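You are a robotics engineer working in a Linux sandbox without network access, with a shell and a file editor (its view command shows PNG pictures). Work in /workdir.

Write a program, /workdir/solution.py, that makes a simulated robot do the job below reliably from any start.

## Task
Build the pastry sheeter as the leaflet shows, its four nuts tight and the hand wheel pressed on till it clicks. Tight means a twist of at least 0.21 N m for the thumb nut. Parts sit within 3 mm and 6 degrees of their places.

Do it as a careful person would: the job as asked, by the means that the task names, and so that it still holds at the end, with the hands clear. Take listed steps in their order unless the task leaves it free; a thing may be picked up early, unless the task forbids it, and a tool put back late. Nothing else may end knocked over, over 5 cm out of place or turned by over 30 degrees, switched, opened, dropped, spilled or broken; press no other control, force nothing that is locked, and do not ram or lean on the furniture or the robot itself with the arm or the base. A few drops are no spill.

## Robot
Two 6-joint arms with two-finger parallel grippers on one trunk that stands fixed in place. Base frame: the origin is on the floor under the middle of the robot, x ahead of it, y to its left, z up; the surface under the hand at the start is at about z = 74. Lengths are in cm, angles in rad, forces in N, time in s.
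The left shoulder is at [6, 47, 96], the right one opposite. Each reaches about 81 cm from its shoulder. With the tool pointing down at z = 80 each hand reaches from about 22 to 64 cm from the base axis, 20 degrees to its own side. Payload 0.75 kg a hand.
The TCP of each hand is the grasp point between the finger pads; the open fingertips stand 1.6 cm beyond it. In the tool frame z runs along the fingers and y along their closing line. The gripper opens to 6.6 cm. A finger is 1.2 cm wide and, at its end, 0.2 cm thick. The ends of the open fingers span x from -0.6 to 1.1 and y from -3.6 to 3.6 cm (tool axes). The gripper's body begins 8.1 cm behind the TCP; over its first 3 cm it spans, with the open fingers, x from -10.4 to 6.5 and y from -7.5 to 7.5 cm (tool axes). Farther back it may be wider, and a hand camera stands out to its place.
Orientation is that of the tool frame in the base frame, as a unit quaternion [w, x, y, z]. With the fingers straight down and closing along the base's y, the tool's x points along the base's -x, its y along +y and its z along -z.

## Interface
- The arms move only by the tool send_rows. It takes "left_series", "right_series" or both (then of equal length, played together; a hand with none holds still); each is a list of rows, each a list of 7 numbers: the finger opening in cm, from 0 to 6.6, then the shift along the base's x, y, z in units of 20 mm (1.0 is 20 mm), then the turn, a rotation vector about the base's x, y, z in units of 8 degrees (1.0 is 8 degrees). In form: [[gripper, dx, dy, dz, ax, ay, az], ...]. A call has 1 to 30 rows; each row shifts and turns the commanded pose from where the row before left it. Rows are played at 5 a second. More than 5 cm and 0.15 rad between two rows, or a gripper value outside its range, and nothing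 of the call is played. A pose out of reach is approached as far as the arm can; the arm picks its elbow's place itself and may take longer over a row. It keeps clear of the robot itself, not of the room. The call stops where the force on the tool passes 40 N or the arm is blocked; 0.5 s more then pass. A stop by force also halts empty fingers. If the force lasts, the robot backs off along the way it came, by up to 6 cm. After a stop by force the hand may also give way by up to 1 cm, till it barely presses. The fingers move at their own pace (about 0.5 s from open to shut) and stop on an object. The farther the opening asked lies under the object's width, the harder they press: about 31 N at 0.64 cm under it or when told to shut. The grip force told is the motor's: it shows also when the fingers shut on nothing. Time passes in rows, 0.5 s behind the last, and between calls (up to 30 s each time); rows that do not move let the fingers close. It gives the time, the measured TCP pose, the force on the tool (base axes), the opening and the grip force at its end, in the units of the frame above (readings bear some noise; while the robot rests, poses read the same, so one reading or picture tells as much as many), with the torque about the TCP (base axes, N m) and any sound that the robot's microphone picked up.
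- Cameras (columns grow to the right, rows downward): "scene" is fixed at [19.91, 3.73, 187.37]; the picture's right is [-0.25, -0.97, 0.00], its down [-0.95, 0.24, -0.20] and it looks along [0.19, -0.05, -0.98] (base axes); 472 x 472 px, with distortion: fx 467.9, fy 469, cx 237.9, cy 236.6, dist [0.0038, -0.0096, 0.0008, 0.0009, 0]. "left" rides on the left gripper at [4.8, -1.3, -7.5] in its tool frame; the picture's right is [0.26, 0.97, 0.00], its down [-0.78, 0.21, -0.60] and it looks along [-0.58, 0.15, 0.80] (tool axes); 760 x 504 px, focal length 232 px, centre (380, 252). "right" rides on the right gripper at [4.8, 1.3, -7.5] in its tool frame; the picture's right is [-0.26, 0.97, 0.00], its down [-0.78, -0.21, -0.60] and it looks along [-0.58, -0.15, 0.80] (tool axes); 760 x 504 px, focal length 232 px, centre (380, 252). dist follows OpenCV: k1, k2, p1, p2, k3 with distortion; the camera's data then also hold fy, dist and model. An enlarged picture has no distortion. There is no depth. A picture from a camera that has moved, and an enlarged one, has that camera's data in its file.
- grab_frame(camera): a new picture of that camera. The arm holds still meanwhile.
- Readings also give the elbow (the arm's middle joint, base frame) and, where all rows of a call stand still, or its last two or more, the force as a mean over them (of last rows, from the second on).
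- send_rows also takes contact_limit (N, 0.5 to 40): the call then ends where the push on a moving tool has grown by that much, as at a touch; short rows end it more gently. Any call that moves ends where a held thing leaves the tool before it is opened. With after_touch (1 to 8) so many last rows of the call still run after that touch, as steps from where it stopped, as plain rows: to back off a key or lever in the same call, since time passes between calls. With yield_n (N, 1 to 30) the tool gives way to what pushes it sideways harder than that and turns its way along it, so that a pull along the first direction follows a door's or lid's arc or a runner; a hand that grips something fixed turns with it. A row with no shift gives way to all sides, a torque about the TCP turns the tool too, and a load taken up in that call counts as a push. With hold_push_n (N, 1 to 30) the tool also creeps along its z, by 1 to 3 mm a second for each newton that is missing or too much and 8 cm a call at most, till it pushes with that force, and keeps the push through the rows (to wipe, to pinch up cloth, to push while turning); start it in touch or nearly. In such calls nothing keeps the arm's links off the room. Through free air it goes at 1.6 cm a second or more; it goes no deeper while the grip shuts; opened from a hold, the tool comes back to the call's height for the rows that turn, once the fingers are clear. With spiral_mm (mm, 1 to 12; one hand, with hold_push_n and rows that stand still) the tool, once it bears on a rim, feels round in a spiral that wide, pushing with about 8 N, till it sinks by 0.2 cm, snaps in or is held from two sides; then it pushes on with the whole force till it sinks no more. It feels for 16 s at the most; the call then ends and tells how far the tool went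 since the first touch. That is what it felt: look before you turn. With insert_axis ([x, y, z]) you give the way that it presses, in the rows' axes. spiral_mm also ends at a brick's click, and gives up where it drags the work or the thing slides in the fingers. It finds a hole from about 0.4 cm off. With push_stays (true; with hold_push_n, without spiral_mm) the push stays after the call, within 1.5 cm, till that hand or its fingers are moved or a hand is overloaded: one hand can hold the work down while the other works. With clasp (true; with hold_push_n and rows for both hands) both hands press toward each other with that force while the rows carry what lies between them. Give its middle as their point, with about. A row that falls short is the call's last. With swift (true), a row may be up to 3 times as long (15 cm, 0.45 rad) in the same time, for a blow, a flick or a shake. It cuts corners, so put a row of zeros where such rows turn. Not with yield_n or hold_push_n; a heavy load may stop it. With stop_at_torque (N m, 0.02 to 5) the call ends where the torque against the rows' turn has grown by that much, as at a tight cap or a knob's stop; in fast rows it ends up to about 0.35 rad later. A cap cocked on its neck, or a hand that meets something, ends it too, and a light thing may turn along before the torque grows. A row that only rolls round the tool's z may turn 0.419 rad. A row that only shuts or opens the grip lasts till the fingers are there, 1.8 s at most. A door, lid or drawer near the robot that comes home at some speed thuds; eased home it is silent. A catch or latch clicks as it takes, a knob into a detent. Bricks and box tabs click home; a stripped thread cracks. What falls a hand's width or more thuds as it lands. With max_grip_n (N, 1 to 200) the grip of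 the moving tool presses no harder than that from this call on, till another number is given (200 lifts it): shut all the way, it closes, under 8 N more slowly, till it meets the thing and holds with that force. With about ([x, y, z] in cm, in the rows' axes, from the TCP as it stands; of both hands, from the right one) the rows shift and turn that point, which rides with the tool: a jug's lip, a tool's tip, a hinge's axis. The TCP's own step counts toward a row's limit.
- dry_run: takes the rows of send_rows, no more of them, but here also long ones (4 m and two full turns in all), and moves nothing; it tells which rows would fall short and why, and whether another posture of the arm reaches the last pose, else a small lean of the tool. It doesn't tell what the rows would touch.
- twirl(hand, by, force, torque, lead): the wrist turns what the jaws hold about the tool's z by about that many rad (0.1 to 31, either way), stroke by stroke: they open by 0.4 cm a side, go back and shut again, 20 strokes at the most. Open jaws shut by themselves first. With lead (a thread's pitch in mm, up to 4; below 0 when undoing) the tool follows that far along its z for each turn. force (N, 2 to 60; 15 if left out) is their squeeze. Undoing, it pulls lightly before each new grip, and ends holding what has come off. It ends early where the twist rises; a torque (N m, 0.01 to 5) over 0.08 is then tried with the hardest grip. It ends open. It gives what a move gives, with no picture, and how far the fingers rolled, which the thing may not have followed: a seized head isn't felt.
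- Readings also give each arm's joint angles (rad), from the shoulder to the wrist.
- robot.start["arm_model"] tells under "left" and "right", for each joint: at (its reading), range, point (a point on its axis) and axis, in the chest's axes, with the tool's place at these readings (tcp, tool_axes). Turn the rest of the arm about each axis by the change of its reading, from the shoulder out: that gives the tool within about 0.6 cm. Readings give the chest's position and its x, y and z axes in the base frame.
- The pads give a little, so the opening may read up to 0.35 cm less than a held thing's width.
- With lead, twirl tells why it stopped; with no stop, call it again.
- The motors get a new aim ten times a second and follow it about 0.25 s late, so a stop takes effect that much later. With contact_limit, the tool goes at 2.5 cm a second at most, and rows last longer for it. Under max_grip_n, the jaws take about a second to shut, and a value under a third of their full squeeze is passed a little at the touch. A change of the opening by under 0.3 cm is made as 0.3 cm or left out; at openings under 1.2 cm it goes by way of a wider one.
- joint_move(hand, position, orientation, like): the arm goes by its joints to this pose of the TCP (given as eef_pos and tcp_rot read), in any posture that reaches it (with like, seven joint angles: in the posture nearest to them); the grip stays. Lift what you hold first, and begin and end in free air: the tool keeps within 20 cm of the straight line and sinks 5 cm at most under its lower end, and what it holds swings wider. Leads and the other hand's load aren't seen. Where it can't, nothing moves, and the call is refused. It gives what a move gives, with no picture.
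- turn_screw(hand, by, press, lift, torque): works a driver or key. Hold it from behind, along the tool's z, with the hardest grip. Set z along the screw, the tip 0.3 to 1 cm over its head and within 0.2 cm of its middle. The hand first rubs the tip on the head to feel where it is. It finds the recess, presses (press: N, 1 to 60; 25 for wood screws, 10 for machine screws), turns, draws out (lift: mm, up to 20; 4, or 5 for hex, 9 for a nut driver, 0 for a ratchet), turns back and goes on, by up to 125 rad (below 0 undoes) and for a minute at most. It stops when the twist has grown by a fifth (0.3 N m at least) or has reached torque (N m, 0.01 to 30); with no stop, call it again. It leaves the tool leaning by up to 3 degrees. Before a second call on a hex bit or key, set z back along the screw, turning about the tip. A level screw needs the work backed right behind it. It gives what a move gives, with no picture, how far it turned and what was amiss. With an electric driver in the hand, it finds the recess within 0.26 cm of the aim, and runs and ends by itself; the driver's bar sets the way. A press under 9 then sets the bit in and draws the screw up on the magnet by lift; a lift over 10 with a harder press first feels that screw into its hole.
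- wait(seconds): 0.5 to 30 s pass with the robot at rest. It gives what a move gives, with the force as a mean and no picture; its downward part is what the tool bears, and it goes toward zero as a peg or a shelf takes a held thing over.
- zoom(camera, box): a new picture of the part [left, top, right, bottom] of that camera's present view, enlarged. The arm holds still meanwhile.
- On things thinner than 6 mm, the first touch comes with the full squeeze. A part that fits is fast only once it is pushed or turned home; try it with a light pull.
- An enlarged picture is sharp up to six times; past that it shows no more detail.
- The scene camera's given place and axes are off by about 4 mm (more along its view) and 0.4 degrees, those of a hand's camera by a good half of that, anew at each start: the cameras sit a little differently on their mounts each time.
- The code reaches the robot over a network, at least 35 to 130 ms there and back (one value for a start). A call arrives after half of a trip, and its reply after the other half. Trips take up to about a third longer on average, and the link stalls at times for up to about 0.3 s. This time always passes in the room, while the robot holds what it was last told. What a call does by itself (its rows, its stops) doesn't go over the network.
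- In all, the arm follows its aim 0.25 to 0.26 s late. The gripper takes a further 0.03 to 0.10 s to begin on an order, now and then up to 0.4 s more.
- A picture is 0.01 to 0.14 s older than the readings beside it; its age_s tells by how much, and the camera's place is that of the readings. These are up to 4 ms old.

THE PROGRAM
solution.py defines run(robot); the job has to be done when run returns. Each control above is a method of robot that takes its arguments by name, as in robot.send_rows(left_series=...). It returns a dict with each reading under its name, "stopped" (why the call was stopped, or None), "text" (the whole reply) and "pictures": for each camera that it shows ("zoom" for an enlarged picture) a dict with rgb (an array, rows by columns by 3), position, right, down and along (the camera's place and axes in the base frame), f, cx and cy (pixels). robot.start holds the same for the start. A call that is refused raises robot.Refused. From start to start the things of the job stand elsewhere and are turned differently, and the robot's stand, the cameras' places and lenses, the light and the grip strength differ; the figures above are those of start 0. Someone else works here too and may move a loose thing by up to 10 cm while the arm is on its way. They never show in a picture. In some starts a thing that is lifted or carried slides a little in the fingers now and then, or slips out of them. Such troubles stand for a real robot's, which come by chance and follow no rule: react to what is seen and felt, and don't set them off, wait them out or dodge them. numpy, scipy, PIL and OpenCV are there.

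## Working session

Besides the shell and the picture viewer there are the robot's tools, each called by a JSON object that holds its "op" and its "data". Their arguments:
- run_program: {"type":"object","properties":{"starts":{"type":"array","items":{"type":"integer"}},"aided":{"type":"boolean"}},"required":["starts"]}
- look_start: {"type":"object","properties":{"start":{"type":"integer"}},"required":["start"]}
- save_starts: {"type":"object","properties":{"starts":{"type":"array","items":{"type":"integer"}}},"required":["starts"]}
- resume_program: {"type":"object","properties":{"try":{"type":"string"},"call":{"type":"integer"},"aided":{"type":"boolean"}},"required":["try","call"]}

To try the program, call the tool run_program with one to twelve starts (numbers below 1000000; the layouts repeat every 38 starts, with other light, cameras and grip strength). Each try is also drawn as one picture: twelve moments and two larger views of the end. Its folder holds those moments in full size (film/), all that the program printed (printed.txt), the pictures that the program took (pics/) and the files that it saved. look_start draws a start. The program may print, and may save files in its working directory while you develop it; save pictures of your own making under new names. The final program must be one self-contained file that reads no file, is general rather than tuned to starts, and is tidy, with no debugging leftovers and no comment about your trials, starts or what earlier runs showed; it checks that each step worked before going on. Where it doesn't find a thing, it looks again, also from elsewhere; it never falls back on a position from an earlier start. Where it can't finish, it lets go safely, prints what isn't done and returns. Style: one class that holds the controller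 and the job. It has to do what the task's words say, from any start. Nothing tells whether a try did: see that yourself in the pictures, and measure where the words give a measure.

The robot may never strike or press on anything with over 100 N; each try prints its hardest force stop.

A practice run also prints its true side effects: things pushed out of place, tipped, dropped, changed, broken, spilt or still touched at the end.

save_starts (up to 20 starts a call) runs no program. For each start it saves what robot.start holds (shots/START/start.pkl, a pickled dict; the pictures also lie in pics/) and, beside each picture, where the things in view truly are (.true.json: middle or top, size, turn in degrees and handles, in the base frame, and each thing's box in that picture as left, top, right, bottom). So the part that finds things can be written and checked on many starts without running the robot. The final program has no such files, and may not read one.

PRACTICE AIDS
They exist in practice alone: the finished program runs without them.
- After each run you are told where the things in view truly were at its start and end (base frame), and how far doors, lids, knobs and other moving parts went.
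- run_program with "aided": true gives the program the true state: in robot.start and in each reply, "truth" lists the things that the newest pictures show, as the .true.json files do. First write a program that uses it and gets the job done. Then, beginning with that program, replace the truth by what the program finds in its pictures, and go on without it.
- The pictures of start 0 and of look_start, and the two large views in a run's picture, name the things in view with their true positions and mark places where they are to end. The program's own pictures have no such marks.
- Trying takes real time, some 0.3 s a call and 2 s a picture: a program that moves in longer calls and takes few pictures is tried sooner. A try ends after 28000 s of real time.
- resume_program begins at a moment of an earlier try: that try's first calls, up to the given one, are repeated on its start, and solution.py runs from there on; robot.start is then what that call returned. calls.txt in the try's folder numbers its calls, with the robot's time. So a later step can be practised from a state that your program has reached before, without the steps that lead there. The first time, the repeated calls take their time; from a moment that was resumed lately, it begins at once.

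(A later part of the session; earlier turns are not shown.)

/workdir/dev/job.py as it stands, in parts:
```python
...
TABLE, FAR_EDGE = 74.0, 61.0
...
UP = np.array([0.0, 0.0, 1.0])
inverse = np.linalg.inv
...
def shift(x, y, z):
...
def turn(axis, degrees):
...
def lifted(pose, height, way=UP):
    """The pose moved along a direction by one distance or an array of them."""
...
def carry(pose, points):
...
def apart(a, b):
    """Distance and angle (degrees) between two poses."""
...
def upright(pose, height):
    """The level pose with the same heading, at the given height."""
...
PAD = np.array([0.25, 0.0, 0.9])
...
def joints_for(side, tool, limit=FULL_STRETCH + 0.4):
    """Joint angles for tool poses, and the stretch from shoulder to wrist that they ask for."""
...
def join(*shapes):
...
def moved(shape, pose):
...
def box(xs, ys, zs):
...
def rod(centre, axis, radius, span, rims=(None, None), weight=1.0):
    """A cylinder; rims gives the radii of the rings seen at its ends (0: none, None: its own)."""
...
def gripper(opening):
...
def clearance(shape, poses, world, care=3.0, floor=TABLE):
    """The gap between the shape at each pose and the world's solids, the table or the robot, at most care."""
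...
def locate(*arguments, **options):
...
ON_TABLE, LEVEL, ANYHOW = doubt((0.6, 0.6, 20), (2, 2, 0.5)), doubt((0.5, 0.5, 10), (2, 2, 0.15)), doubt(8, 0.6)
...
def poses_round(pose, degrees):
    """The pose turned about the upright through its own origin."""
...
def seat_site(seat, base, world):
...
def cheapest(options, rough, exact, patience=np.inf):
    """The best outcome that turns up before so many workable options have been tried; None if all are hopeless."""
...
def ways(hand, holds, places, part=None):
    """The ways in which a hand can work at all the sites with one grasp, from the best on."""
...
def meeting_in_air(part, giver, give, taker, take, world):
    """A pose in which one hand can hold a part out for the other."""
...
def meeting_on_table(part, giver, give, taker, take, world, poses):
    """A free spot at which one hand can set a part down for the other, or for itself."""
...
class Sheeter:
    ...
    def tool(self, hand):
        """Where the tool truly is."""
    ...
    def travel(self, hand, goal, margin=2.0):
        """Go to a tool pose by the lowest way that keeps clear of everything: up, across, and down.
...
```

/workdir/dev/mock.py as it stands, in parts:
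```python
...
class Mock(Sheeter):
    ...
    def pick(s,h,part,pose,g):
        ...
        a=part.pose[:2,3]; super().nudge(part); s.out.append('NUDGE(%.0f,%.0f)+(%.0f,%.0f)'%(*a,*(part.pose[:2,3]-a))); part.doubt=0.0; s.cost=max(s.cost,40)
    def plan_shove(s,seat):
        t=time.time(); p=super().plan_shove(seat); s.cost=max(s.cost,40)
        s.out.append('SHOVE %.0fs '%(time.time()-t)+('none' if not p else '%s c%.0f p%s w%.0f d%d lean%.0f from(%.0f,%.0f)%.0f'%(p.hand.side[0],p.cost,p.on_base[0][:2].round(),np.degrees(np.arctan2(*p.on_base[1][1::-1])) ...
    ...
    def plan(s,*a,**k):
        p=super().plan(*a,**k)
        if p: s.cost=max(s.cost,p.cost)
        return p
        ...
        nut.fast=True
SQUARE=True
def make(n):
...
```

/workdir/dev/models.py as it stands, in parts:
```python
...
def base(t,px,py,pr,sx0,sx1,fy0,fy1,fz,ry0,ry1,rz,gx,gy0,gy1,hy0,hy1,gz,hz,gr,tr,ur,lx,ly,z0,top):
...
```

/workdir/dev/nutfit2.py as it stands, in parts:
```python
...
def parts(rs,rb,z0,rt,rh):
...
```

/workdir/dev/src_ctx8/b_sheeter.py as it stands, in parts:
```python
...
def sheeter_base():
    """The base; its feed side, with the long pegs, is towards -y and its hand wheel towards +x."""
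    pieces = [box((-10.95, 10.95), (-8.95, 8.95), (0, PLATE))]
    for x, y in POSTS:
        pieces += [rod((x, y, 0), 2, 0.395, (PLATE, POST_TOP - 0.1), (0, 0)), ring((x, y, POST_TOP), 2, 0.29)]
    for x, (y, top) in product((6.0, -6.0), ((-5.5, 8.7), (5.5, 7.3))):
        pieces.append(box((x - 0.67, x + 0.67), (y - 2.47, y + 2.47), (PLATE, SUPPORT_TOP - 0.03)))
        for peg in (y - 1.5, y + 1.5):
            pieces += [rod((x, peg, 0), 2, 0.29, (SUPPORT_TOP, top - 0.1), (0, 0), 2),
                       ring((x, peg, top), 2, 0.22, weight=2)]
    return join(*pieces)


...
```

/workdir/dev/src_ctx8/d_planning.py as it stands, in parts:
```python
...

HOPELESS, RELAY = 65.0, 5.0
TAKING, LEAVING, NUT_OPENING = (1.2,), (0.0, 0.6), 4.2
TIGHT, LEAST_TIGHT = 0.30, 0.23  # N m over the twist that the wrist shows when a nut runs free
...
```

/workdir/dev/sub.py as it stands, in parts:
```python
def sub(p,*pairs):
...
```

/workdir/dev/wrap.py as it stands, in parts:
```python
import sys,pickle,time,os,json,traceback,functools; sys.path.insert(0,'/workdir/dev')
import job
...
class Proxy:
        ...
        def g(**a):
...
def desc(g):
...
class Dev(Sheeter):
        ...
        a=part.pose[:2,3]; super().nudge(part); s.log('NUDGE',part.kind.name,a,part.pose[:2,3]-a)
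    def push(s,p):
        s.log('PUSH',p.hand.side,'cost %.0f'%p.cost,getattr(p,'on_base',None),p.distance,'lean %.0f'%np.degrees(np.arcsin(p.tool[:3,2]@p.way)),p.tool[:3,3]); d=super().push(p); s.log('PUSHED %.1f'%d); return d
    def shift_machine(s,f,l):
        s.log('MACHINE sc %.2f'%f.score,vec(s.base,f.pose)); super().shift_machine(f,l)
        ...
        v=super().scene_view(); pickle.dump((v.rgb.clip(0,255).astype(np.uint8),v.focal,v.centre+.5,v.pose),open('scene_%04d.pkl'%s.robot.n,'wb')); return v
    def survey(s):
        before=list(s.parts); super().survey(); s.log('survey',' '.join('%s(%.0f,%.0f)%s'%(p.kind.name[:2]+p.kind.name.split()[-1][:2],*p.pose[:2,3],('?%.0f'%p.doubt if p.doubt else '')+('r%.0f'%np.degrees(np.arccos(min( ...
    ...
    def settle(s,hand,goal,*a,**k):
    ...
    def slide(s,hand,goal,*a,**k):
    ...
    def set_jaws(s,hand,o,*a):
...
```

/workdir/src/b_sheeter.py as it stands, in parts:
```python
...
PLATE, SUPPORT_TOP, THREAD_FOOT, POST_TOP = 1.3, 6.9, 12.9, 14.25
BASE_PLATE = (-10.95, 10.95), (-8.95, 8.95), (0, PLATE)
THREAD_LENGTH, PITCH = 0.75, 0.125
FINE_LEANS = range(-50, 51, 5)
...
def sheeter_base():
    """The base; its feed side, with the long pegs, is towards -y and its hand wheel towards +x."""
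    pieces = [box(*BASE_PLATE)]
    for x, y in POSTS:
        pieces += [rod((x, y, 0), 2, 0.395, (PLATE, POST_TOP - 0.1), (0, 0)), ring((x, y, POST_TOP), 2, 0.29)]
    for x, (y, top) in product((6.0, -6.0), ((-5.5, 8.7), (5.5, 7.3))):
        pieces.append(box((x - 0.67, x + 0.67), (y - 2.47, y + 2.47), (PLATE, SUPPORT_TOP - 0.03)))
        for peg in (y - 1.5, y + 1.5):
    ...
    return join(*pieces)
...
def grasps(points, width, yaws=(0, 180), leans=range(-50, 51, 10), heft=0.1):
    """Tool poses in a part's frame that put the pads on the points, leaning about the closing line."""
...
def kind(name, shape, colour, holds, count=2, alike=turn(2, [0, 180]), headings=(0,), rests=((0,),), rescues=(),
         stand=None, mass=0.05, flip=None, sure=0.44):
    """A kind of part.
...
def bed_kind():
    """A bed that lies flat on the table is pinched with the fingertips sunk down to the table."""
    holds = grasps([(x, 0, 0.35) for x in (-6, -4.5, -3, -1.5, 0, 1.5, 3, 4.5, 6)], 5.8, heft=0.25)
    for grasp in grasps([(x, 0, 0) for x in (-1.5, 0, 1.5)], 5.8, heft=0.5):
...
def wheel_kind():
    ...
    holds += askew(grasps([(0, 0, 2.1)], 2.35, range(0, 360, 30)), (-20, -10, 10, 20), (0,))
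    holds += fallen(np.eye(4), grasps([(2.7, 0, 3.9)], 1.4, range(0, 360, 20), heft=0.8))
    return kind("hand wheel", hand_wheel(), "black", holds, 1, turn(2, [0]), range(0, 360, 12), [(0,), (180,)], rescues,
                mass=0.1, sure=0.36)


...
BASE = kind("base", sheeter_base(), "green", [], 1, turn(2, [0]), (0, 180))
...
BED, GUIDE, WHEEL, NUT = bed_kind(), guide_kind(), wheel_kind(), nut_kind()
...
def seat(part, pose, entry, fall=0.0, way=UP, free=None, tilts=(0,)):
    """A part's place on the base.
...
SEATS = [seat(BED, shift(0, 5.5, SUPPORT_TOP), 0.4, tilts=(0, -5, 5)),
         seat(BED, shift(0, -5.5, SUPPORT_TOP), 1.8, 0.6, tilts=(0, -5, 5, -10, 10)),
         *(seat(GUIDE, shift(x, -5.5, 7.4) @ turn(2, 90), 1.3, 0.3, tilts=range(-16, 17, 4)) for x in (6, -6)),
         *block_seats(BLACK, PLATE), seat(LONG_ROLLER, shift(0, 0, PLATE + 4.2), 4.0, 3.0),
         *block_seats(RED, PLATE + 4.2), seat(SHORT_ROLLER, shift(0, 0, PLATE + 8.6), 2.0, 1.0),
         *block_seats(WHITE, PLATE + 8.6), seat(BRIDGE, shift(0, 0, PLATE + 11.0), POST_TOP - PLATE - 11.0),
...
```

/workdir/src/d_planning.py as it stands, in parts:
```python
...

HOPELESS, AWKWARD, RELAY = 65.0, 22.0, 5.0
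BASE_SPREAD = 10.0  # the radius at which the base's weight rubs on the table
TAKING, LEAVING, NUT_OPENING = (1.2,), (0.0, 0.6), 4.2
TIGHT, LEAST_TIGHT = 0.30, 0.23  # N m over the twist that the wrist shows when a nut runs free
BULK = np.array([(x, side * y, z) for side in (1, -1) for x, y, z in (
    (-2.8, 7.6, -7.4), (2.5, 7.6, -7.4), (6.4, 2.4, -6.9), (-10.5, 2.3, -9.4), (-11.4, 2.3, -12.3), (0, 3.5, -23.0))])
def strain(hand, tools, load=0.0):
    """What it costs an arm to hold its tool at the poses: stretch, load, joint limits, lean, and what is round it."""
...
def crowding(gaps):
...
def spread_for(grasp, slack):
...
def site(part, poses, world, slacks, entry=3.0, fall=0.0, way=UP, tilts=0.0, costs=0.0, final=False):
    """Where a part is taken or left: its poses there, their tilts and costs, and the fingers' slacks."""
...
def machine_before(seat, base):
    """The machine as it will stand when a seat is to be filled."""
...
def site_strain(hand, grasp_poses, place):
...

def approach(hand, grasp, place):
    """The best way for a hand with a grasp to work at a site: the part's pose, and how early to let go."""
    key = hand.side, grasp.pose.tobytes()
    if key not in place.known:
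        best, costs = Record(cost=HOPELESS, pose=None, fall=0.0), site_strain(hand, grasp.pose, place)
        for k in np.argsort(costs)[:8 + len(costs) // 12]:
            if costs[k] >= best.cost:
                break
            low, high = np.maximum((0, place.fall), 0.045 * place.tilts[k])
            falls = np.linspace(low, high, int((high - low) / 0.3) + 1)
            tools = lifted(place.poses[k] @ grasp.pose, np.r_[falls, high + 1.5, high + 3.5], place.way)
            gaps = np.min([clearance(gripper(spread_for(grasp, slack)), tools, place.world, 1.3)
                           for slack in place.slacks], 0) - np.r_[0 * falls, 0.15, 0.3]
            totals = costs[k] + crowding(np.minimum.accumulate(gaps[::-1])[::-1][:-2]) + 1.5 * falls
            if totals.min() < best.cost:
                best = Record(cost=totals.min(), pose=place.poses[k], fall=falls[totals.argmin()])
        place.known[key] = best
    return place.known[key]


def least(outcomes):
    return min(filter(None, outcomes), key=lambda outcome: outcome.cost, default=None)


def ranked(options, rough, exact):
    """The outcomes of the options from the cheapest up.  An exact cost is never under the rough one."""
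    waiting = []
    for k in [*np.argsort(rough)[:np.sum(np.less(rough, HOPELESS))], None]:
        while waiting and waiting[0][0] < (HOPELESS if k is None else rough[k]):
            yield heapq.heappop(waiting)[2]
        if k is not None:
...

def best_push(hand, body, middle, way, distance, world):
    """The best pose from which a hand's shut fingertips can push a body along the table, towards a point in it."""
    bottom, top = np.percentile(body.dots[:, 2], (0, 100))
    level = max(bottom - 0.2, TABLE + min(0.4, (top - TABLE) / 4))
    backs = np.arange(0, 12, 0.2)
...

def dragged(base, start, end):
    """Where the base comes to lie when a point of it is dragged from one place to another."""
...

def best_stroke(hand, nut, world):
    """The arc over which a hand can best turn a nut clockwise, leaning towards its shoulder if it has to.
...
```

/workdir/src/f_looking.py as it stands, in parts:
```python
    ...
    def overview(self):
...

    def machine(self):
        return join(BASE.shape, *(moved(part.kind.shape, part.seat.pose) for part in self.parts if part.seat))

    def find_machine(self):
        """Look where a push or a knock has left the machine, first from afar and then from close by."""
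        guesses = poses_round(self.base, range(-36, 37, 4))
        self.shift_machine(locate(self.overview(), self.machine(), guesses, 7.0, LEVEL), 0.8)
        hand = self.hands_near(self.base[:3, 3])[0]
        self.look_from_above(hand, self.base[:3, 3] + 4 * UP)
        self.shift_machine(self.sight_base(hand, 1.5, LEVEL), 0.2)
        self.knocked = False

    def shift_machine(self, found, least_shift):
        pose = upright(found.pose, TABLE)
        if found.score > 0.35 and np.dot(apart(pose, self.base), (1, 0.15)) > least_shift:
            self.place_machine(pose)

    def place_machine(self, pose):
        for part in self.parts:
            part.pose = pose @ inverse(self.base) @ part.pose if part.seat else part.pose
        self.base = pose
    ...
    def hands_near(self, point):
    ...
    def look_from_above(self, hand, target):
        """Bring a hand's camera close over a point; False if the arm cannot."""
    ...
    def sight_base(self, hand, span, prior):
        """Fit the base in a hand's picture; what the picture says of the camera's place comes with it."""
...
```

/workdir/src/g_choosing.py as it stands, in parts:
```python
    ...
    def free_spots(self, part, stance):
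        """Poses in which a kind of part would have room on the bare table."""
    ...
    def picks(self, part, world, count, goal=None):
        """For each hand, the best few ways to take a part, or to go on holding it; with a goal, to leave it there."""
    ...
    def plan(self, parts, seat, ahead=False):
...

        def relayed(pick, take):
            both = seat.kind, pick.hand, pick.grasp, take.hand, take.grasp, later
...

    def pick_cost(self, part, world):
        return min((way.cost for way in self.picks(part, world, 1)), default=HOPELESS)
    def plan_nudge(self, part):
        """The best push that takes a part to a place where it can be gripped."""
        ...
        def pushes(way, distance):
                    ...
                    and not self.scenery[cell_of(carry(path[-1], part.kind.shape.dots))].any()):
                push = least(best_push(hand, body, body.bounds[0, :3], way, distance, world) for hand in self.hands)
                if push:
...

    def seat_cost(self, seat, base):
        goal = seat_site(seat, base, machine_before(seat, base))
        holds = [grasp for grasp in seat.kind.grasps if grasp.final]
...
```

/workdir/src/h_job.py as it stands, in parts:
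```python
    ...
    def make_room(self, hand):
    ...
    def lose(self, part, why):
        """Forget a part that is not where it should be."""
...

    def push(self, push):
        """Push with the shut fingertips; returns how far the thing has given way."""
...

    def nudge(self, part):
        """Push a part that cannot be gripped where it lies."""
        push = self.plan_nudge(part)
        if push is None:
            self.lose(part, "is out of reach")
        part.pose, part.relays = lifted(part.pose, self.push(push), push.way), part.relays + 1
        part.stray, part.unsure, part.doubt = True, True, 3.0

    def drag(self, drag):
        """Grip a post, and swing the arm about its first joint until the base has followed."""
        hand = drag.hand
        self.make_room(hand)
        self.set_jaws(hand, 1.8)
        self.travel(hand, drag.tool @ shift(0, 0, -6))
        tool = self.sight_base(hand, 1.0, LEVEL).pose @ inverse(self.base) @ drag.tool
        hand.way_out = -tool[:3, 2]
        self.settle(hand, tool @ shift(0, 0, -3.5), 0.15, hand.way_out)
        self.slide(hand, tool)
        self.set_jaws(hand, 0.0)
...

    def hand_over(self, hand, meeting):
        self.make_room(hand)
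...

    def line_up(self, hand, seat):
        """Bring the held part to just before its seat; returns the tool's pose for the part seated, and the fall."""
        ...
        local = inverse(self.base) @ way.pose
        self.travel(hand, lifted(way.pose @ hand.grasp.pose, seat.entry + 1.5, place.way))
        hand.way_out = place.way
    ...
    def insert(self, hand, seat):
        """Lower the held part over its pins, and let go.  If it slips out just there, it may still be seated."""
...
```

```bash
cd /workdir && export OMP_NUM_THREADS=1 OPENBLAS_NUM_THREADS=1 && cat > /tmp/p.py <<'E'
import sys; sys.path.insert(0,'/workdir/dev')
from sub import sub
sub('d_planning.py',
(('def dragged(','def best_stroke('),''),
('''HOPELESS, AWKWARD, RELAY = 65.0, 22.0, 5.0
BASE_SPREAD = 10.0  # the radius at which the base's weight rubs on the table
''','''HOPELESS, RELAY = 65.0, 5.0
'''),
('''def best_push(hand, body, middle, way, distance, world):
    """The best pose from which a hand's shut fingertips can push a body along the table, towards a point in it."""
    bottom, top = np.percentile(body.dots[:, 2], (0, 100))
''','''def best_push(hand, body, way, distance, world):
    """The best pose from which a hand's shut fingertips can push a body along the table."""
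    middle, (bottom, top) = body.bounds[0, :3], np.percentile(body.dots[:, 2], (0, 100))
'''))
sub('g_choosing.py',(('\n    def seat_cost(',None),''),('body, body.bounds[0, :3], way','body, way'))
sub('b_sheeter.py',
('''    pieces = [box(*BASE_PLATE)]''','''    pieces = [box((-10.95, 10.95), (-8.95, 8.95), (0, PLATE))]'''),
('''BASE_PLATE = (-10.95, 10.95), (-8.95, 8.95), (0, PLATE)
''',''))
sub('f_looking.py',
(('    def machine(self):','    def survey('),'''    def find_machine(self):
        """Look whether a knock has shifted the machine, first from afar and then from close by."""
        shape = join(BASE.shape, *(moved(part.kind.shape, part.seat.pose) for part in self.parts if part.seat))
        self.shift_machine(locate(self.overview(), shape, poses_round(self.base, range(-20, 21, 4)), 5.0, LEVEL), 0.8)
        hand = self.hands_near(self.base[:3, 3])[0]
        self.look_from_above(hand, self.base[:3, 3] + 4 * UP)
        self.shift_machine(self.sight_base(hand, 1.5, LEVEL), 0.2)
        self.knocked = False

    def shift_machine(self, found, least_shift):
        pose = upright(found.pose, TABLE)
        if found.score > 0.35 and np.dot(apart(pose, self.base), (1, 0.15)) > least_shift:
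            for part in self.parts:
                part.pose = pose @ inverse(self.base) @ part.pose if part.seat else part.pose
            self.base = pose

'''))
sub('h_job.py',
(('    def push(self, push):','    def hand_over('),'''    def nudge(self, part):
        """Push a part that cannot be gripped where it lies with the fingertips."""
        push = self.plan_nudge(part)
        if push is None:
            self.lose(part, "is out of reach")
        hand = push.hand
        self.make_room(hand)
        self.set_jaws(hand, 0.0)
        self.travel(hand, lifted(push.tool, 3.0))
        self.settle(hand, lifted(push.tool, 2.0), 0.2)
        self.slide(hand, lifted(push.tool, 0.5))
        self.settle(hand, push.tool, 0.1)
        self.slide(hand, lifted(push.tool, push.touch + push.distance, push.way), 0.5)
        part.pose, part.relays = lifted(part.pose, push.distance, push.way), part.relays + 1
        part.stray, part.unsure, part.doubt = True, True, 3.0
        self.slide(hand, lifted(self.tool(hand), 4.0, UP - 0.15 * push.way))

'''))
E
python3 /tmp/p.py && ./mk.sh && python3 - <<'E'
s=open('/workdir/dev/wrap.py').read(); i=s.index('    def push(s,p)'); j=s.index('    def shift_machine'); open('/workdir/dev/wrap.py','w').write(s[:i]+s[j:])
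s=open('/workdir/dev/mock.py').read(); i=s.index('    def plan_shove'); j=s.index('    def line_up'); open('/workdir/dev/mock.py','w').write(s[:i]+s[j:])
E
cat > dev/t1.py <<'E'
from mock import *
for n,i in ((22,0),(32,1)):
    S=make(n); seat=SEATS[i]; W=machine_before(seat,S.base); R=[]
    for h in S.hands:
      for tilt in (0,5,8,10,13):
        best=[]
        for sg in (1,-1):
          P=S.base@seat.pose@shift(0,0,.15)@turn(0,sg*tilt)@shift(0,0,-.15)
          G=grasps([(x,0,.35) for x in np.arange(-7,7.1,.5)],5.8,leans=range(-55,56,5)); T=np.array([P@g.pose for g in G]); T=lifted(T,.045*tilt)
          c=np.maximum(strain(h,T,.1),strain(h,lifted(T,seat.entry+1),.1)); ok=np.flatnonzero(c<25)
          if len(ok):
            gap=np.minimum(clearance(gripper(5.8),T[ok],W,1.3),clearance(gripper(6.4),T[ok],W,1.3))
            best+=[(c[k]+crowding(g),desc(G[k]),round(c[k],1),round(g,2),round(joints_for(h.side,T[k])[1],1)) for k,g in zip(ok,gap)]
        print(n,h.side,tilt,[b[1:] for b in sorted(best)[:2]] if best else None, 'maxgap',max(best,key=lambda b:b[3])[1:] if best else '')
E
python3 dev/t1.py | sed 's/np.float64//g; s/[()]//g'
```

```text
22 left 0 ['-5.0/+40', 4.4, 0.13, 57.7, '-5.0/+40', 4.4, 0.13, 57.7] maxgap '-5.0/+40', 4.4, 0.13, 57.7
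22 left 5 ['-5.5/+40', 2.2, 0.19, 56.2, '-4.5/+50', 2.7, 0.18, 55.7] maxgap '-6.0/+20', 10.6, 0.27, 59.0
22 left 8 ['-6.5/+25', 2.3, 0.2, 57.0, '-5.5/+45', 2.1, 0.17, 55.0] maxgap '+4.0/+50', 14.4, 0.3, 59.2
22 left 10 ['-6.0/+40', 1.7, 0.17, 54.6, '-6.0/+40', 1.7, 0.15, 54.8] maxgap '+0.0/+30', 9.9, 0.43, 58.9
22 left 13 ['-6.0/+40', 1.7, 0.19, 53.9, '-4.5/+55', 2.8, 0.3, 53.9] maxgap '+0.0/+25', 10.1, 0.94, 58.9
22 right 0 ['+4.5/-45', 2.6, 0.15, 56.3, '+4.5/-45', 2.6, 0.15, 56.3] maxgap '+4.5/-45', 2.6, 0.15, 56.3
22 right 5 ['+5.5/-35', 1.7, 0.21, 56.1, '+5.5/-40', 1.8, 0.19, 55.6] maxgap '+6.0/-20', 11.2, 0.27, 59.0
22 right 8 ['+6.0/-30', 1.4, 0.17, 56.0, '+6.0/-30', 1.6, 0.15, 56.2] maxgap '+4.5/-55', 2.7, 0.24, 53.8
22 right 10 ['+6.5/-25', 1.6, 0.19, 56.4, '+6.0/-35', 1.4, 0.16, 54.6] maxgap '-4.0/-50', 13.1, 0.4, 59.0
22 right 13 ['+6.0/-40', 1.6, 0.19, 53.3, '+6.0/-40', 1.6, 0.17, 53.4] maxgap '-0.5/-30', 10.9, 0.65, 59.0
32 left 0 None maxgap 
32 left 5 None maxgap 
32 left 8 None maxgap 
32 left 10 ['+6.0/-50', 14.5, 0.1, 59.2, '+7.0/-45', 12.1, -0.05, 59.0] maxgap '+6.0/-50', 14.5, 0.1, 59.2
32 left 13 ['+6.0/-40', 8.8, 0.19, 58.6, '+5.5/-45', 9.3, 0.18, 58.6] maxgap '+4.5/-55', 13.2, 0.29, 58.9
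32 right 0 ['-5.0/+30', 3.3, 0.15, 57.7, '-5.0/+30', 3.3, 0.15, 57.7] maxgap '+3.0/+55', 11.9, 0.31, 58.7
32 right 5 ['-5.5/+40', 1.7, 0.23, 54.5, '-5.5/+40', 1.6, 0.19, 54.3] maxgap '-6.0/+20', 8.3, 0.27, 58.6
32 right 8 ['-6.5/+30', 1.2, 0.16, 55.2, '-6.0/+35', 1.3, 0.17, 54.2] maxgap '-4.5/+55', 2.6, 0.28, 52.5
32 right 10 ['-6.5/+30', 1.2, 0.17, 54.7, '-6.0/+40', 1.5, 0.18, 52.9] maxgap '+1.0/+35', 10.6, 0.37, 58.8
32 right 13 ['-6.0/+40', 1.5, 0.19, 52.3, '-4.5/+55', 2.6, 0.29, 51.7] maxgap '+0.5/+30', 11.7, 0.65, 58.9
```

```bash
cd /workdir && export OMP_NUM_THREADS=1 OPENBLAS_NUM_THREADS=1 && cat > /tmp/p.py <<'E'
import sys; sys.path.insert(0,'/workdir/dev')
from sub import sub
sub('d_planning.py',
(('def approach(','def least('),'''def approach(hand, grasp, place):
    """The best way for a hand with a grasp to work at a site.

    It gives the part's pose, how early to let go, and how far aside the hand keeps until it is nearly there.
    """
    key = hand.side, grasp.pose.tobytes()

    def room(tools):
        return np.min([clearance(gripper(spread_for(grasp, slack)), tools, place.world, 1.3)
                       for slack in place.slacks], 0)

    if key not in place.known:
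        best, costs = Record(cost=HOPELESS, pose=None, fall=0.0), site_strain(hand, grasp.pose, place)
        for k in np.argsort(costs)[:8 + len(costs) // 12]:
            if costs[k] >= best.cost:
                break
            low, high = np.maximum((0, place.fall), 0.045 * place.tilts[k])
            tool, falls = place.poses[k] @ grasp.pose, np.linspace(high, low, int((high - low) / 0.3) + 1)
            gaps = np.minimum.accumulate(room(lifted(tool, falls, place.way)))
            for aside in (0.0, 0.5, -0.5)[:3 if place.final else 1]:
                if costs[k] + crowding(gaps[0]) + 4 * abs(aside) < best.cost:
                    above = room(lifted(tool @ shift(0, aside, 0), [high + 1.5, high + 3.5], place.way)) - (0.15, 0.3)
                    totals = costs[k] + crowding(np.minimum(gaps, above.min())) + 1.5 * falls + 4 * abs(aside)
                    way = Record(cost=totals.min(), pose=place.poses[k], fall=falls[totals.argmin()], aside=aside)
                    best = least([best, way])
        place.known[key] = best
    return place.known[key]


'''))
sub('h_job.py',
('lifted(way.pose @ hand.grasp.pose, seat.entry + 1.5, place.way))','lifted(way.pose @ hand.grasp.pose @ shift(0, way.aside, 0), seat.entry + 1.5, place.way))'))
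sub('b_sheeter.py',
('for x in (-6, -4.5, -3, -1.5, 0, 1.5, 3, 4.5, 6)]','for x in (-6, -5.25, -4.5, -3, -1.5, 0, 1.5, 3, 4.5, 5.25, 6)]'))
E
python3 /tmp/p.py && sed -i 's/np.linspace(high, low, int((high - low) \/ 0.3) + 1)/np.linspace(low, high, int((high - low) \/ 0.3) + 1)[::-1]/' src/d_planning.py && ./mk.sh && cat > dev/t1.py <<'E'
from mock import *
for n in (23,29,9):
    S=make(n); seat=SEATS[-1]; W=machine_before(seat,S.base); way=S.base[:3,0]
    for h in S.hands:
      for name,pts,wd,yaws in (('hub',[(0,0,z) for z in (2.0,2.3,2.6)],2.35,(0,180)),('han',[(2.7,0,z) for z in (2.2,3,3.9)],1.4,range(0,360,30))):
        for lean in (60,70,80,85,90,100,110):
          G=grasps(pts,wd,yaws,(lean,-lean)); G=[g for g in G if clearance(gripper(wd),(shift(40,0,120)@g.pose)[None],moved(WHEEL.shape if 0 else rod((0,0,0),2,3.7,(0,.78)),shift(40,0,120)),1)[0]>.05]
          if not G: continue
          T=(S.base@seat.poses[:,None]@np.array([g.pose for g in G])).reshape(-1,4,4)
          c=np.maximum(strain(h,T,.1),strain(h,lifted(T,2.6,way),.1)); ok=np.argsort(c)[:60]; ok=ok[c[ok]<45]
          if len(ok):
            gap=clearance(gripper(wd+.6),T[ok],W,1.3); k=np.argmin(c[ok]+crowding(gap)); j=ok[k]
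            print(n,h.side,name,lean,'z%.1f'%carry(G[j%len(G)].pose,PAD[None])[0,2],'c%.0f gap%.2f'%(c[j],gap[k]),'d%.1f-%.1f'%(joints_for(h.side,T[j])[1],joints_for(h.side,lifted(T[j],2.6,way))[1]),'tilt%.0f'%np.degrees(np.arccos(-T[j,2,2])),'cam%+.0f'%(T[j,:3,0]@way),'x%.0f'%carry(lifted(T[j],2.6,way),BULK)[:,0].max(),joints_for(h.side,T[j])[0].round(1))
E
python3 dev/t1.py; SHOW=15 python3 dev/mock.py 22 32
```

```text
23 left han 100 z3.0 c15 gap0.14 d55.5-58.0 tilt61 cam+1 x69 [-0.3  1.1  1.  -1.2  1.  -2.7]
23 left han 110 z3.9 c13 gap0.22 d53.7-56.2 tilt62 cam-1 x72 [-0.3  1.   1.2 -1.4  0.8  0.5]
29 left han 90 z2.2 c16 gap0.58 d54.6-57.1 tilt60 cam+1 x65 [-0.4  1.   1.1 -1.3  1.  -2.8]
29 left han 100 z3.9 c6 gap0.75 d53.3-55.7 tilt61 cam+1 x65 [-0.4  1.   1.2 -1.4  0.8 -2.7]
29 left han 110 z3.9 c7 gap0.32 d50.9-53.2 tilt62 cam-1 x67 [-0.5  0.9  1.3 -1.6  0.6  0.7]
29 right han 110 z3.9 c20 gap0.26 d55.7-57.8 tilt62 cam+1 x63 [0.6 1.1 1.  1.5 0.4 2.7]
9 right han 100 z2.2 c17 gap0.24 d55.4-57.9 tilt61 cam-1 x76 [ 0.2  1.1  1.   1.3  1.  -0.4]
9 right han 110 z3.9 c8 gap0.24 d53.6-56.1 tilt62 cam+1 x71 [0.2 1.  1.2 1.5 0.8 2.5]
22 ok 25s 123M (50,1)-93: 0dobe c23 l-6.0/+30 tilt5 | 3dogu c22 r+0.0/+39~ >T(28,8) l+0.0/-10
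32 ok 28s 120M (52,0)79: 1dobe c22 l+1.5/-10 >Ar+4.5/-40 | 2dogu c24 r+0.0/+0* >T(28,1) l-1.0/+40 tilt16 | 3dogu c20 r-2.0/-15 tilt16 d59.1 | 6loro c48 l+3.0/-10 | 17hawh c16 r+2.7/+20~ >Al+0.0/+50
```

```bash
cd /workdir && export OMP_NUM_THREADS=1 OPENBLAS_NUM_THREADS=1 && cat > /tmp/p.py <<'E'
import sys; sys.path.insert(0,'/workdir/dev')
from sub import sub
sub('b_sheeter.py',
('''range(0, 360, 20), heft=0.8))
''','''range(0, 360, 20), heft=0.8))
    holds += grasps([(2.7, 0, 3.9)], 1.4, (-25, 0, 25), (90, 100, 110), heft=2.5)
    holds += grasps([(2.7, 0, 3.9)], 1.4, (155, 180, 205), (-90, -100, -110), heft=2.5)
'''))
E
python3 /tmp/p.py && ./mk.sh && cat > dev/t1.py <<'E'
from mock import *
A=shift(40,0,120); D=moved(join(rod((0,0,0),2,3.7,(0,.78)),rod((0,0,0),2,1.2,(.78,3))),A)
print([round(clearance(gripper(2.0),np.array([A@g.pose@shift(0,0,-b) for b in (0,2,4)]),D,1).min(),2) for g in WHEEL.grasps[-18:]])
for n in (23,29,9):
    S=make(n); seat=SEATS[-1]; goal=seat_site(seat,S.base,machine_before(seat,S.base))
    for h in S.hands:
        for w in islice(ways(h,WHEEL.grasps[-18:],[goal]),2):
            T=w.pose@w.grasp.pose; print(n,h.side,[g is w.grasp for g in WHEEL.grasps[-18:]].index(True),'c%.0f d%.1f'%(w.cost,joints_for(h.side,T)[1]),T[:3,2].round(2),carry(lifted(T,3.5,goal.way),BULK).max(0).round())
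E
python3 dev/t1.py | sed 's/np.float64//g'; SHOW=25 python3 dev/mock.py 23 29 9
```

```text
[(0.63), (0.53), (0.53), (1.0), (1.0), (0.96), (0.63), (0.53), (0.53), (0.63), (0.53), (0.53), (1.0), (1.0), (0.96), (0.63), (0.53), (0.53)]
23 left 17 c32 d53.7 [ 0.25 -0.76 -0.6 ] [73. 33. 97.]
23 left 11 c35 d53.7 [ 0.25 -0.81 -0.54] [73. 33. 98.]
29 left 7 c26 d55.4 [ 0.16 -0.57 -0.81] [ 66.  24. 102.]
29 left 4 c27 d53.0 [ 0.16 -0.86 -0.49] [66. 30. 96.]
9 right 5 c37 d53.5 [ 0.38  0.79 -0.47] [ 72. -20.  95.]
23 BAD 38s 118M (47,13)-7: 17hawh c40 r+0.0/+20 >T(27,-0) r+0.0/+0 >T(27,-0) r+0.0/+0 >T(27,-0) r+0.0/+0 >T(27,-0) r+0.0/+0 FAIL the hand wheel does not get to its place 13s
29 BAD 67s 116M (43,6)-1: 4blbl c35 r+0.0/+0 >T(31,-7) l+0.0/+35 31s | 17hawh c40 r+0.0/+20 >T(25,-7) r+0.0/-0 >T(25,-0) r+0.0/-0 >T(25,-0) r+0.0/-0 >T(25,-0) r+0.0/-0 FAIL the hand wheel does not get to its place 18s
9 BAD 55s 136M (52,-15)-3: 17hawh c40 r+0.0/+0 >T(31,-0) l+0.0/+10 >T(30,-0) l+0.0/-0 >T(31,-0) l+0.0/+10 >T(30,-0) l+0.0/-0 FAIL the hand wheel does not get to its place 16s
```

```bash
cd /workdir && export OMP_NUM_THREADS=1 OPENBLAS_NUM_THREADS=1 && cat > /tmp/p.py <<'E'
import sys; sys.path.insert(0,'/workdir/dev')
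from sub import sub
sub('g_choosing.py',
(('        def relayed(pick, take):','    def pick_cost('),'''        def relayed(pick, take, by_table):
            both = seat.kind, pick.hand, pick.grasp, take.hand, take.grasp, later
            meeting = meeting_on_table(*both, spots) if by_table or take.grasp.sink else None
            if not (meeting or ahead or take.grasp.sink or take.hand is pick.hand):
                meeting = meeting_in_air(*both)
            cost = pick.cost + RELAY + take.cost + (meeting.cost / 2 if meeting else HOPELESS)
            return Record(**{**vars(pick), "meeting": meeting, "cost": cost})

        def best_relay(pick_count, take_count, by_table):
            holds = [grasp for grasp in seat.kind.grasps if grasp.final]
            takes = [take for hand in self.hands for take in islice(ways(hand, holds, [goal]), take_count)]
            pairs = [(pick, take, by_table) for part in parts for pick in self.picks(part, world, pick_count)
                     for take in takes if pick.cost + RELAY + take.cost < limit]
            return cheapest(pairs, [pick.cost + RELAY + take.cost for pick, take, _ in pairs], relayed, 6)

        stances = seat.kind.stances[bool(seat.kind.stand):][:None if parts[0].stray and seat.kind is not WHEEL else 1]
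        spots = np.concatenate([self.free_spots(seat.kind, stance) for stance in stances])
        count = None if seat.kind.stand else 40 if parts[0].stray else 20
        other = best_relay(count, count, not seat.kind.stand)
        if seat.kind is WHEEL and not (other or best or ahead):
            other = best_relay(400, 4, False)
        return other if other and other.cost < limit + 1 else best

'''))
E
python3 /tmp/p.py && ./mk.sh && sed -i "s/if p: s.cost=max(s.cost,p.cost)/if p: s.cost=max(s.cost,p.cost); VERB and s.out.append('[%.0f]'%p.cost)/; s/^SQUARE=True/SQUARE=True; import os; VERB=os.environ.get('VERB')/" dev/mock.py && VERB=1 SHOW=25 python3 dev/mock.py 23 29 9
```

```text
23 BAD 46s 118M (47,13)-7: 17hawh c40 r+0.0/+20 >T(27,-0) r+0.0/+0 >T(27,-0) r+0.0/+0 >T(27,-0) r+0.0/+0 >T(27,-0) r+0.0/+0 FAIL the hand wheel does not get to its place 21s
29 BAD 73s 116M (43,6)-1: 4blbl c35 [35] r+0.0/+0 [12] >T(31,-7) [9] l+0.0/+35 [7] 31s | 17hawh c40 r+0.0/+20 >T(25,-7) r+0.0/-0 >T(25,-0) r+0.0/-0 >T(25,-0) r+0.0/-0 >T(25,-0) r+0.0/-0 FAIL the hand wheel does not get to its place 23s
9 BAD 63s 136M (52,-15)-3: 17hawh c40 r+0.0/+0 >T(31,-0) l+0.0/+10 >T(30,-0) l+0.0/-0 >T(31,-0) l+0.0/+10 >T(30,-0) l+0.0/-0 FAIL the hand wheel does not get to its place 24s
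```

```bash
cd /workdir && ls runs | tail -8 && wc -l src/*.py && cat mk.sh && cat dev/main_flow.py && cat dev/main_drop.py && cat dev/wrap.py
```

```text
040_start32
040_start9
041_start22
041_start23
041_start29
041_start9
042_start29
042_start9
   289 src/a_geometry.py
   185 src/b_sheeter.py
   362 src/c_vision.py
   243 src/d_planning.py
   193 src/e_motion.py
   310 src/f_looking.py
    96 src/g_choosing.py
   458 src/h_job.py
  2136 total
#!/bin/sh
cat /workdir/src/[a-z]_*.py > /workdir/dev/job.py
import os; os.environ['OMP_NUM_THREADS']=os.environ['OPENBLAS_NUM_THREADS']='1'
import sys; sys.path.insert(0,'/workdir/dev')
from wrap import *
def run(robot):
    s,resumed=begin(robot)
    if resumed: s.get_ready=s.fetch_ahead=lambda:None
    try: s.build(); save(s,'end'); s.log('DONE cpu %.0f'%time.process_time())
    except Exception: traceback.print_exc(file=sys.stdout); s.log('FAILED cpu %.0f'%time.process_time())
import os; os.environ['OMP_NUM_THREADS']=os.environ['OPENBLAS_NUM_THREADS']='1'
import sys; sys.path.insert(0,'/workdir/dev')
from wrap import *
P_DROP=0.45
class Dropper(Dev):
    due=None
    def send(s,hand,aims,**k):
        who=[f.name for f in traceback.extract_stack()]
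        if hand.part and s.due is not None and ('travel' in who or who[-4]=='pick' and 'slide' in who) and 'recover' not in who:
            if len(aims)>s.due:
                n,s.due=s.due,None
                if n: super().send(hand,aims[:n])
                s.log('INJECT',hand.part.kind.name,(s.held_pose(hand)[:3,3]-(0,0,74)).round(),'base',carry(inverse(s.base),s.held_pose(hand)[None,:3,3])[0].round())
                hand.opening=min(6.6,s.width(hand)+.7); super().send(hand,[hand.aim]*2); s.set_jaws(hand,0.0); super().send(hand,[hand.aim]*4)
                raise RuntimeError('injected')
            s.due-=len(aims)
        super().send(hand,aims,**k)
def run(robot):
    s,resumed=begin(robot); s.__class__=Dropper; rng=np.random.default_rng(int(time.time()*1e3)%10**6)
    try:
        s.get_ready(); s.persist(s.fetch_ahead)
        for seat in SEATS[:13]+SEATS[17:]+SEATS[13:17]:
            s.due=int(3+rng.exponential(14)) if rng.random()<P_DROP else None
            try: s.persist(s.mount,seat)
            except (RuntimeError,LookupError) as e:
                s.log('FAILED seat',seat.kind.name,repr(e))
                if seat.kind.name not in('dough guide','hand wheel') or any(h.part for h in s.hands): raise
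        save(s,'end'); s.log('DONE cpu %.0f'%time.process_time())
    except Exception: traceback.print_exc(file=sys.stdout); s.log('FAILED cpu %.0f'%time.process_time())
import sys,pickle,time,os,json,traceback,functools; sys.path.insert(0,'/workdir/dev')
import job
from job import *
np.set_printoptions(precision=2,suppress=True,linewidth=220)
class Proxy:
    def __init__(s,r,n=0): s.r=r; s.n=n; s.start=r.start; s.Refused=r.Refused; s.fmax=0
    def __getattr__(s,k):
        f=getattr(s.r,k)
        def g(**a):
            s.n+=1; o=f(**a)
            if o.get('stopped'): print('   STOP',s.n,k,o['stopped'][:100])
            t=o.get('text','')
            if 'short by' in t and k!='dry_run': print('   SHORT',s.n,t[t.find('(row'):t.find('(row')+90].split('\n')[0])
            for l in t.splitlines():
                if any(w in l.lower() for w in ('sound','heard','click','thud','crack')): print('   HEARD',s.n,l[:150])
            return o
        return g
OBJ=list(KINDS)+list(SEATS)
class P(pickle.Pickler):
    def persistent_id(s,o):
        if isinstance(o,Record):
            for i,x in enumerate(OBJ):
                if x is o: return i
class U(pickle.Unpickler):
    def persistent_load(s,i): return OBJ[i]
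def save(S,tag):
    d={k:v for k,v in vars(S).items() if k!='robot'}; d['n']=S.robot.n
    P(open(f'state_{S.robot.n:04d}_{tag}.pkl','wb')).dump(d)
def restore(robot,f):
    d=U(open(f,'rb')).load(); S=Dev.__new__(Dev); S.robot=Proxy(robot,d.pop('n')); vars(S).update(d); return S
def desc(g):
    z=g.pose[:3,2]; return '%+.1f/%+.0f%s'%(carry(g.pose,PAD[None])[0,0],np.degrees(np.arcsin(np.clip(z[0] if abs(z[1])<.05 else np.hypot(*z[:2]),-1,1))),('*' if g.width==5.4 else '')+('' if g.final else '~'))
def vec(a,b):
    v=to_vector(inverse(a)@b); return 'mm%s deg%s'%((v[3:]*10).round(1),np.degrees(v[:3]).round(1))
def overlay(view,shape,pose,name):
    im=np.ascontiguousarray(view.rgb[:,:,::-1].clip(0,255).astype(np.uint8))
    for p in visible_edges(view,shape,pose).places: cv2.circle(im,(int(round(p[0]*8)),int(round(p[1]*8))),7,(255,0,255),-1,cv2.LINE_AA,3)
    os.makedirs('ov',exist_ok=True); cv2.imwrite(f'ov/{name}.jpg',im)
CUR=[None]; T0=time.time()
_locate=job.locate
def locate_(view,shape,poses,*a,**k):
    f=_locate(view,shape,poses,*a,**k); S=CUR[0]; who=sys._getframe(1).f_code.co_name
    if getattr(view,'hand',None) and who not in('recognise','thread_left'):
        name=next((k.name for k in KINDS if k.shape is shape),'?')
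        print('    %d %s %s sc %.2f n %d %s'%(S.robot.n,who,name[:9],f.score,f.seen,vec(poses[0],f.pose)))
        overlay(view,shape,f.pose,'%04d_%s'%(S.robot.n,who))
        if os.path.exists('/workdir/dev/keepviews'):
            pickle.dump((view.rgb,view.focal,view.centre+.5,view.pose,view.blockers,name,poses,a,k,f.pose),open('ov/%04d.pkl'%S.robot.n,'wb'))
    return f
job.locate=locate_
_tell=job.tell_apart
def tell_(view,part,found):
    p=_tell(view,part,found)
    if apart(p,found.pose)[1]>90: print('    FLIPPED',part.name)
    return p
job.tell_apart=tell_
class Dev(Sheeter):
    def log(s,*a): print('%d m%.0f'%(s.robot.n,(time.time()-T0)/60),*a,flush=True)
    def send(s,hand,aims,**k):
        a0,q0=hand.aim.copy(),s.joints(hand)
        try: super().send(hand,aims,**k)
        finally:
            with open('moves.pkl','ab') as f: pickle.dump(dict(n=s.robot.n,side=hand.side,a0=a0,q0=q0,aims=np.array(aims),q=s.joints(hand),F=s.reading[hand.side+'_wrist_force'],T=s.reading[hand.side+'_wrist_torque'],held=hand.part and hand.part.kind.name,who=[sys._getframe(i).f_code.co_name for i in (1,2,3,4)],t=s.reading['clock']),f)
    def make_out(s,view,part,centre,radius,without=(),rivals=()):
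        t=time.process_time(); raw=[(r.pose,r.score) for r in rivals]; f=super().make_out(view,part,centre,radius,without,rivals)
        print('    %d MAKE_OUT %s r%.0f sc %.2f%s n %d at %s up %.0f/%.0f %.0fs'%(s.robot.n,part.name[:9],radius,f.score,'=' if any(f is r for r in rivals) else '',f.seen,f.pose[:3,3].round(1),*np.degrees(np.arccos(f.pose[2,[2,0]].clip(-1,1))),time.process_time()-t))
        overlay(view,part.shape,f.pose,'%04d_make_out'%s.robot.n)
        pickle.dump((view.rgb,view.focal,view.centre+.5,view.pose,view.blockers,part.name,centre,radius,s.world(without=without)),open('ov/%04d_mo.pkl'%s.robot.n,'wb'))
        return f
    def nudge(s,part):
        a=part.pose[:2,3]; super().nudge(part); s.log('NUDGE',part.kind.name,a,part.pose[:2,3]-a)
    def shift_machine(s,f,l):
        s.log('MACHINE sc %.2f'%f.score,vec(s.base,f.pose)); super().shift_machine(f,l)
    def get_ready(s):
        super().get_ready(); save(s,'surveyed')
    def scene_view(s):
        v=super().scene_view(); pickle.dump((v.rgb.clip(0,255).astype(np.uint8),v.focal,v.centre+.5,v.pose),open('scene_%04d.pkl'%s.robot.n,'wb')); return v
    def survey(s):
        before=list(s.parts); super().survey(); s.log('survey',' '.join('%s(%.0f,%.0f)%s'%(p.kind.name[:2]+p.kind.name.split()[-1][:2],*p.pose[:2,3],('?%.0f'%p.doubt if p.doubt else '')+('r%.0f'%np.degrees(np.arccos(min(1,p.pose[2,2]))) if p.stray else '')) for p in s.parts if not p.seat and not any(p is q for q in before)))
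    def adjust(s):
        m=super().adjust(); s._m=m; return m
    def calibrate(s):
        try: super().calibrate()
        finally:
            s.log('calib base',s.base[:2,3],'yaw %.1f'%np.degrees(np.arctan2(*s.base[1::-1,0])),'misfit',getattr(s,'_m',np.zeros(0)).round(1),'scene',s.scene_error[:2,3])
            for h in s.hands: print('   ',h.side,np.degrees(h.offsets),vec(np.eye(4),h.skew))
    def plan(s,parts,seat,**k):
        t=time.process_time(); p=super().plan(parts,seat,**k)
        s.log('plan',seat.kind.name,'%.0fs'%(time.process_time()-t),p and 'cost %.1f %s %s %s'%(p.cost,p.hand.side,desc(p.grasp),'' if not p.meeting else 'via %s %s'%(p.meeting.pose[:3,3].round(),desc(p.meeting.take) if p.meeting.taker else 'table')))
        return p
    def settle(s,hand,goal,*a,**k):
        n=s.robot.n; super().settle(hand,goal,*a,**k); print('    %d settle %d %s'%(s.robot.n,s.robot.n-n,vec(goal,s.tool(hand))))
    def slide(s,hand,goal,*a,**k):
        super().slide(hand,goal,*a,**k)
        if sys._getframe(1).f_code.co_name not in('settle','let_go'): print('    %d slide %s F%s d%.1f'%(s.robot.n,(step_between(goal,s.tool(hand))[3:]*10).round(1),np.round(s.reading[hand.side+'_wrist_force']),joints_for(hand.side,goal)[1]))
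    def set_jaws(s,hand,o,*a):
        super().set_jaws(hand,o,*a)
        if o==0: print('    %d shut %.2f'%(s.robot.n,s.width(hand)))
    def mount(s,seat):
        save(s,'s%d'%[x is seat for x in SEATS].index(True)); return super().mount(seat)
    def seek(s,hand,way,*a):
        t=s.tool(hand); super().seek(hand,way,*a); print('    %d SEEK %s %s'%(s.robot.n,(step_between(t,s.tool(hand))[3:]*10).round(1),np.degrees(step_between(t,s.tool(hand))[:3]).round(1)))
    def screw(s,stroke,nut,twists,step):
        n=len(twists); r=super().screw(stroke,nut,twists,step)
        print('    %d SCREW %s lean %.0f arc %.1f left %.1f -> %.1f peak %.2f w%.2f |'%(s.robot.n,stroke.hand.side[0],np.degrees(np.arcsin(np.hypot(*stroke.grasp[:2,2]))),stroke.arc,10*(nut.pose[2,3]-86.9),*r,s.width(stroke.hand)),' '.join('%.0f'%(100*t) for t in twists[n:])); return r
    def tighten(s,nut):
        save(s,'tighten'); super().tighten(nut)
    def recover(s):
        s.log('RECOVER',[s.width(h) for h in s.hands]); super().recover(); save(s,'rec')
def begin(robot):
    sys.stdout=open("log.txt","w",buffering=1)
    f='/workdir/dev/resume.txt'; path=open(f).read().strip() if os.path.exists(f) else ''
    S=restore(robot,path) if path else Dev(Proxy(robot)); CUR[0]=S; return S,bool(path)
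def moves(f):
    o=[]
    with open(f,'rb') as h:
        while True:
            try: o.append(pickle.load(h))
            except EOFError: return o
```

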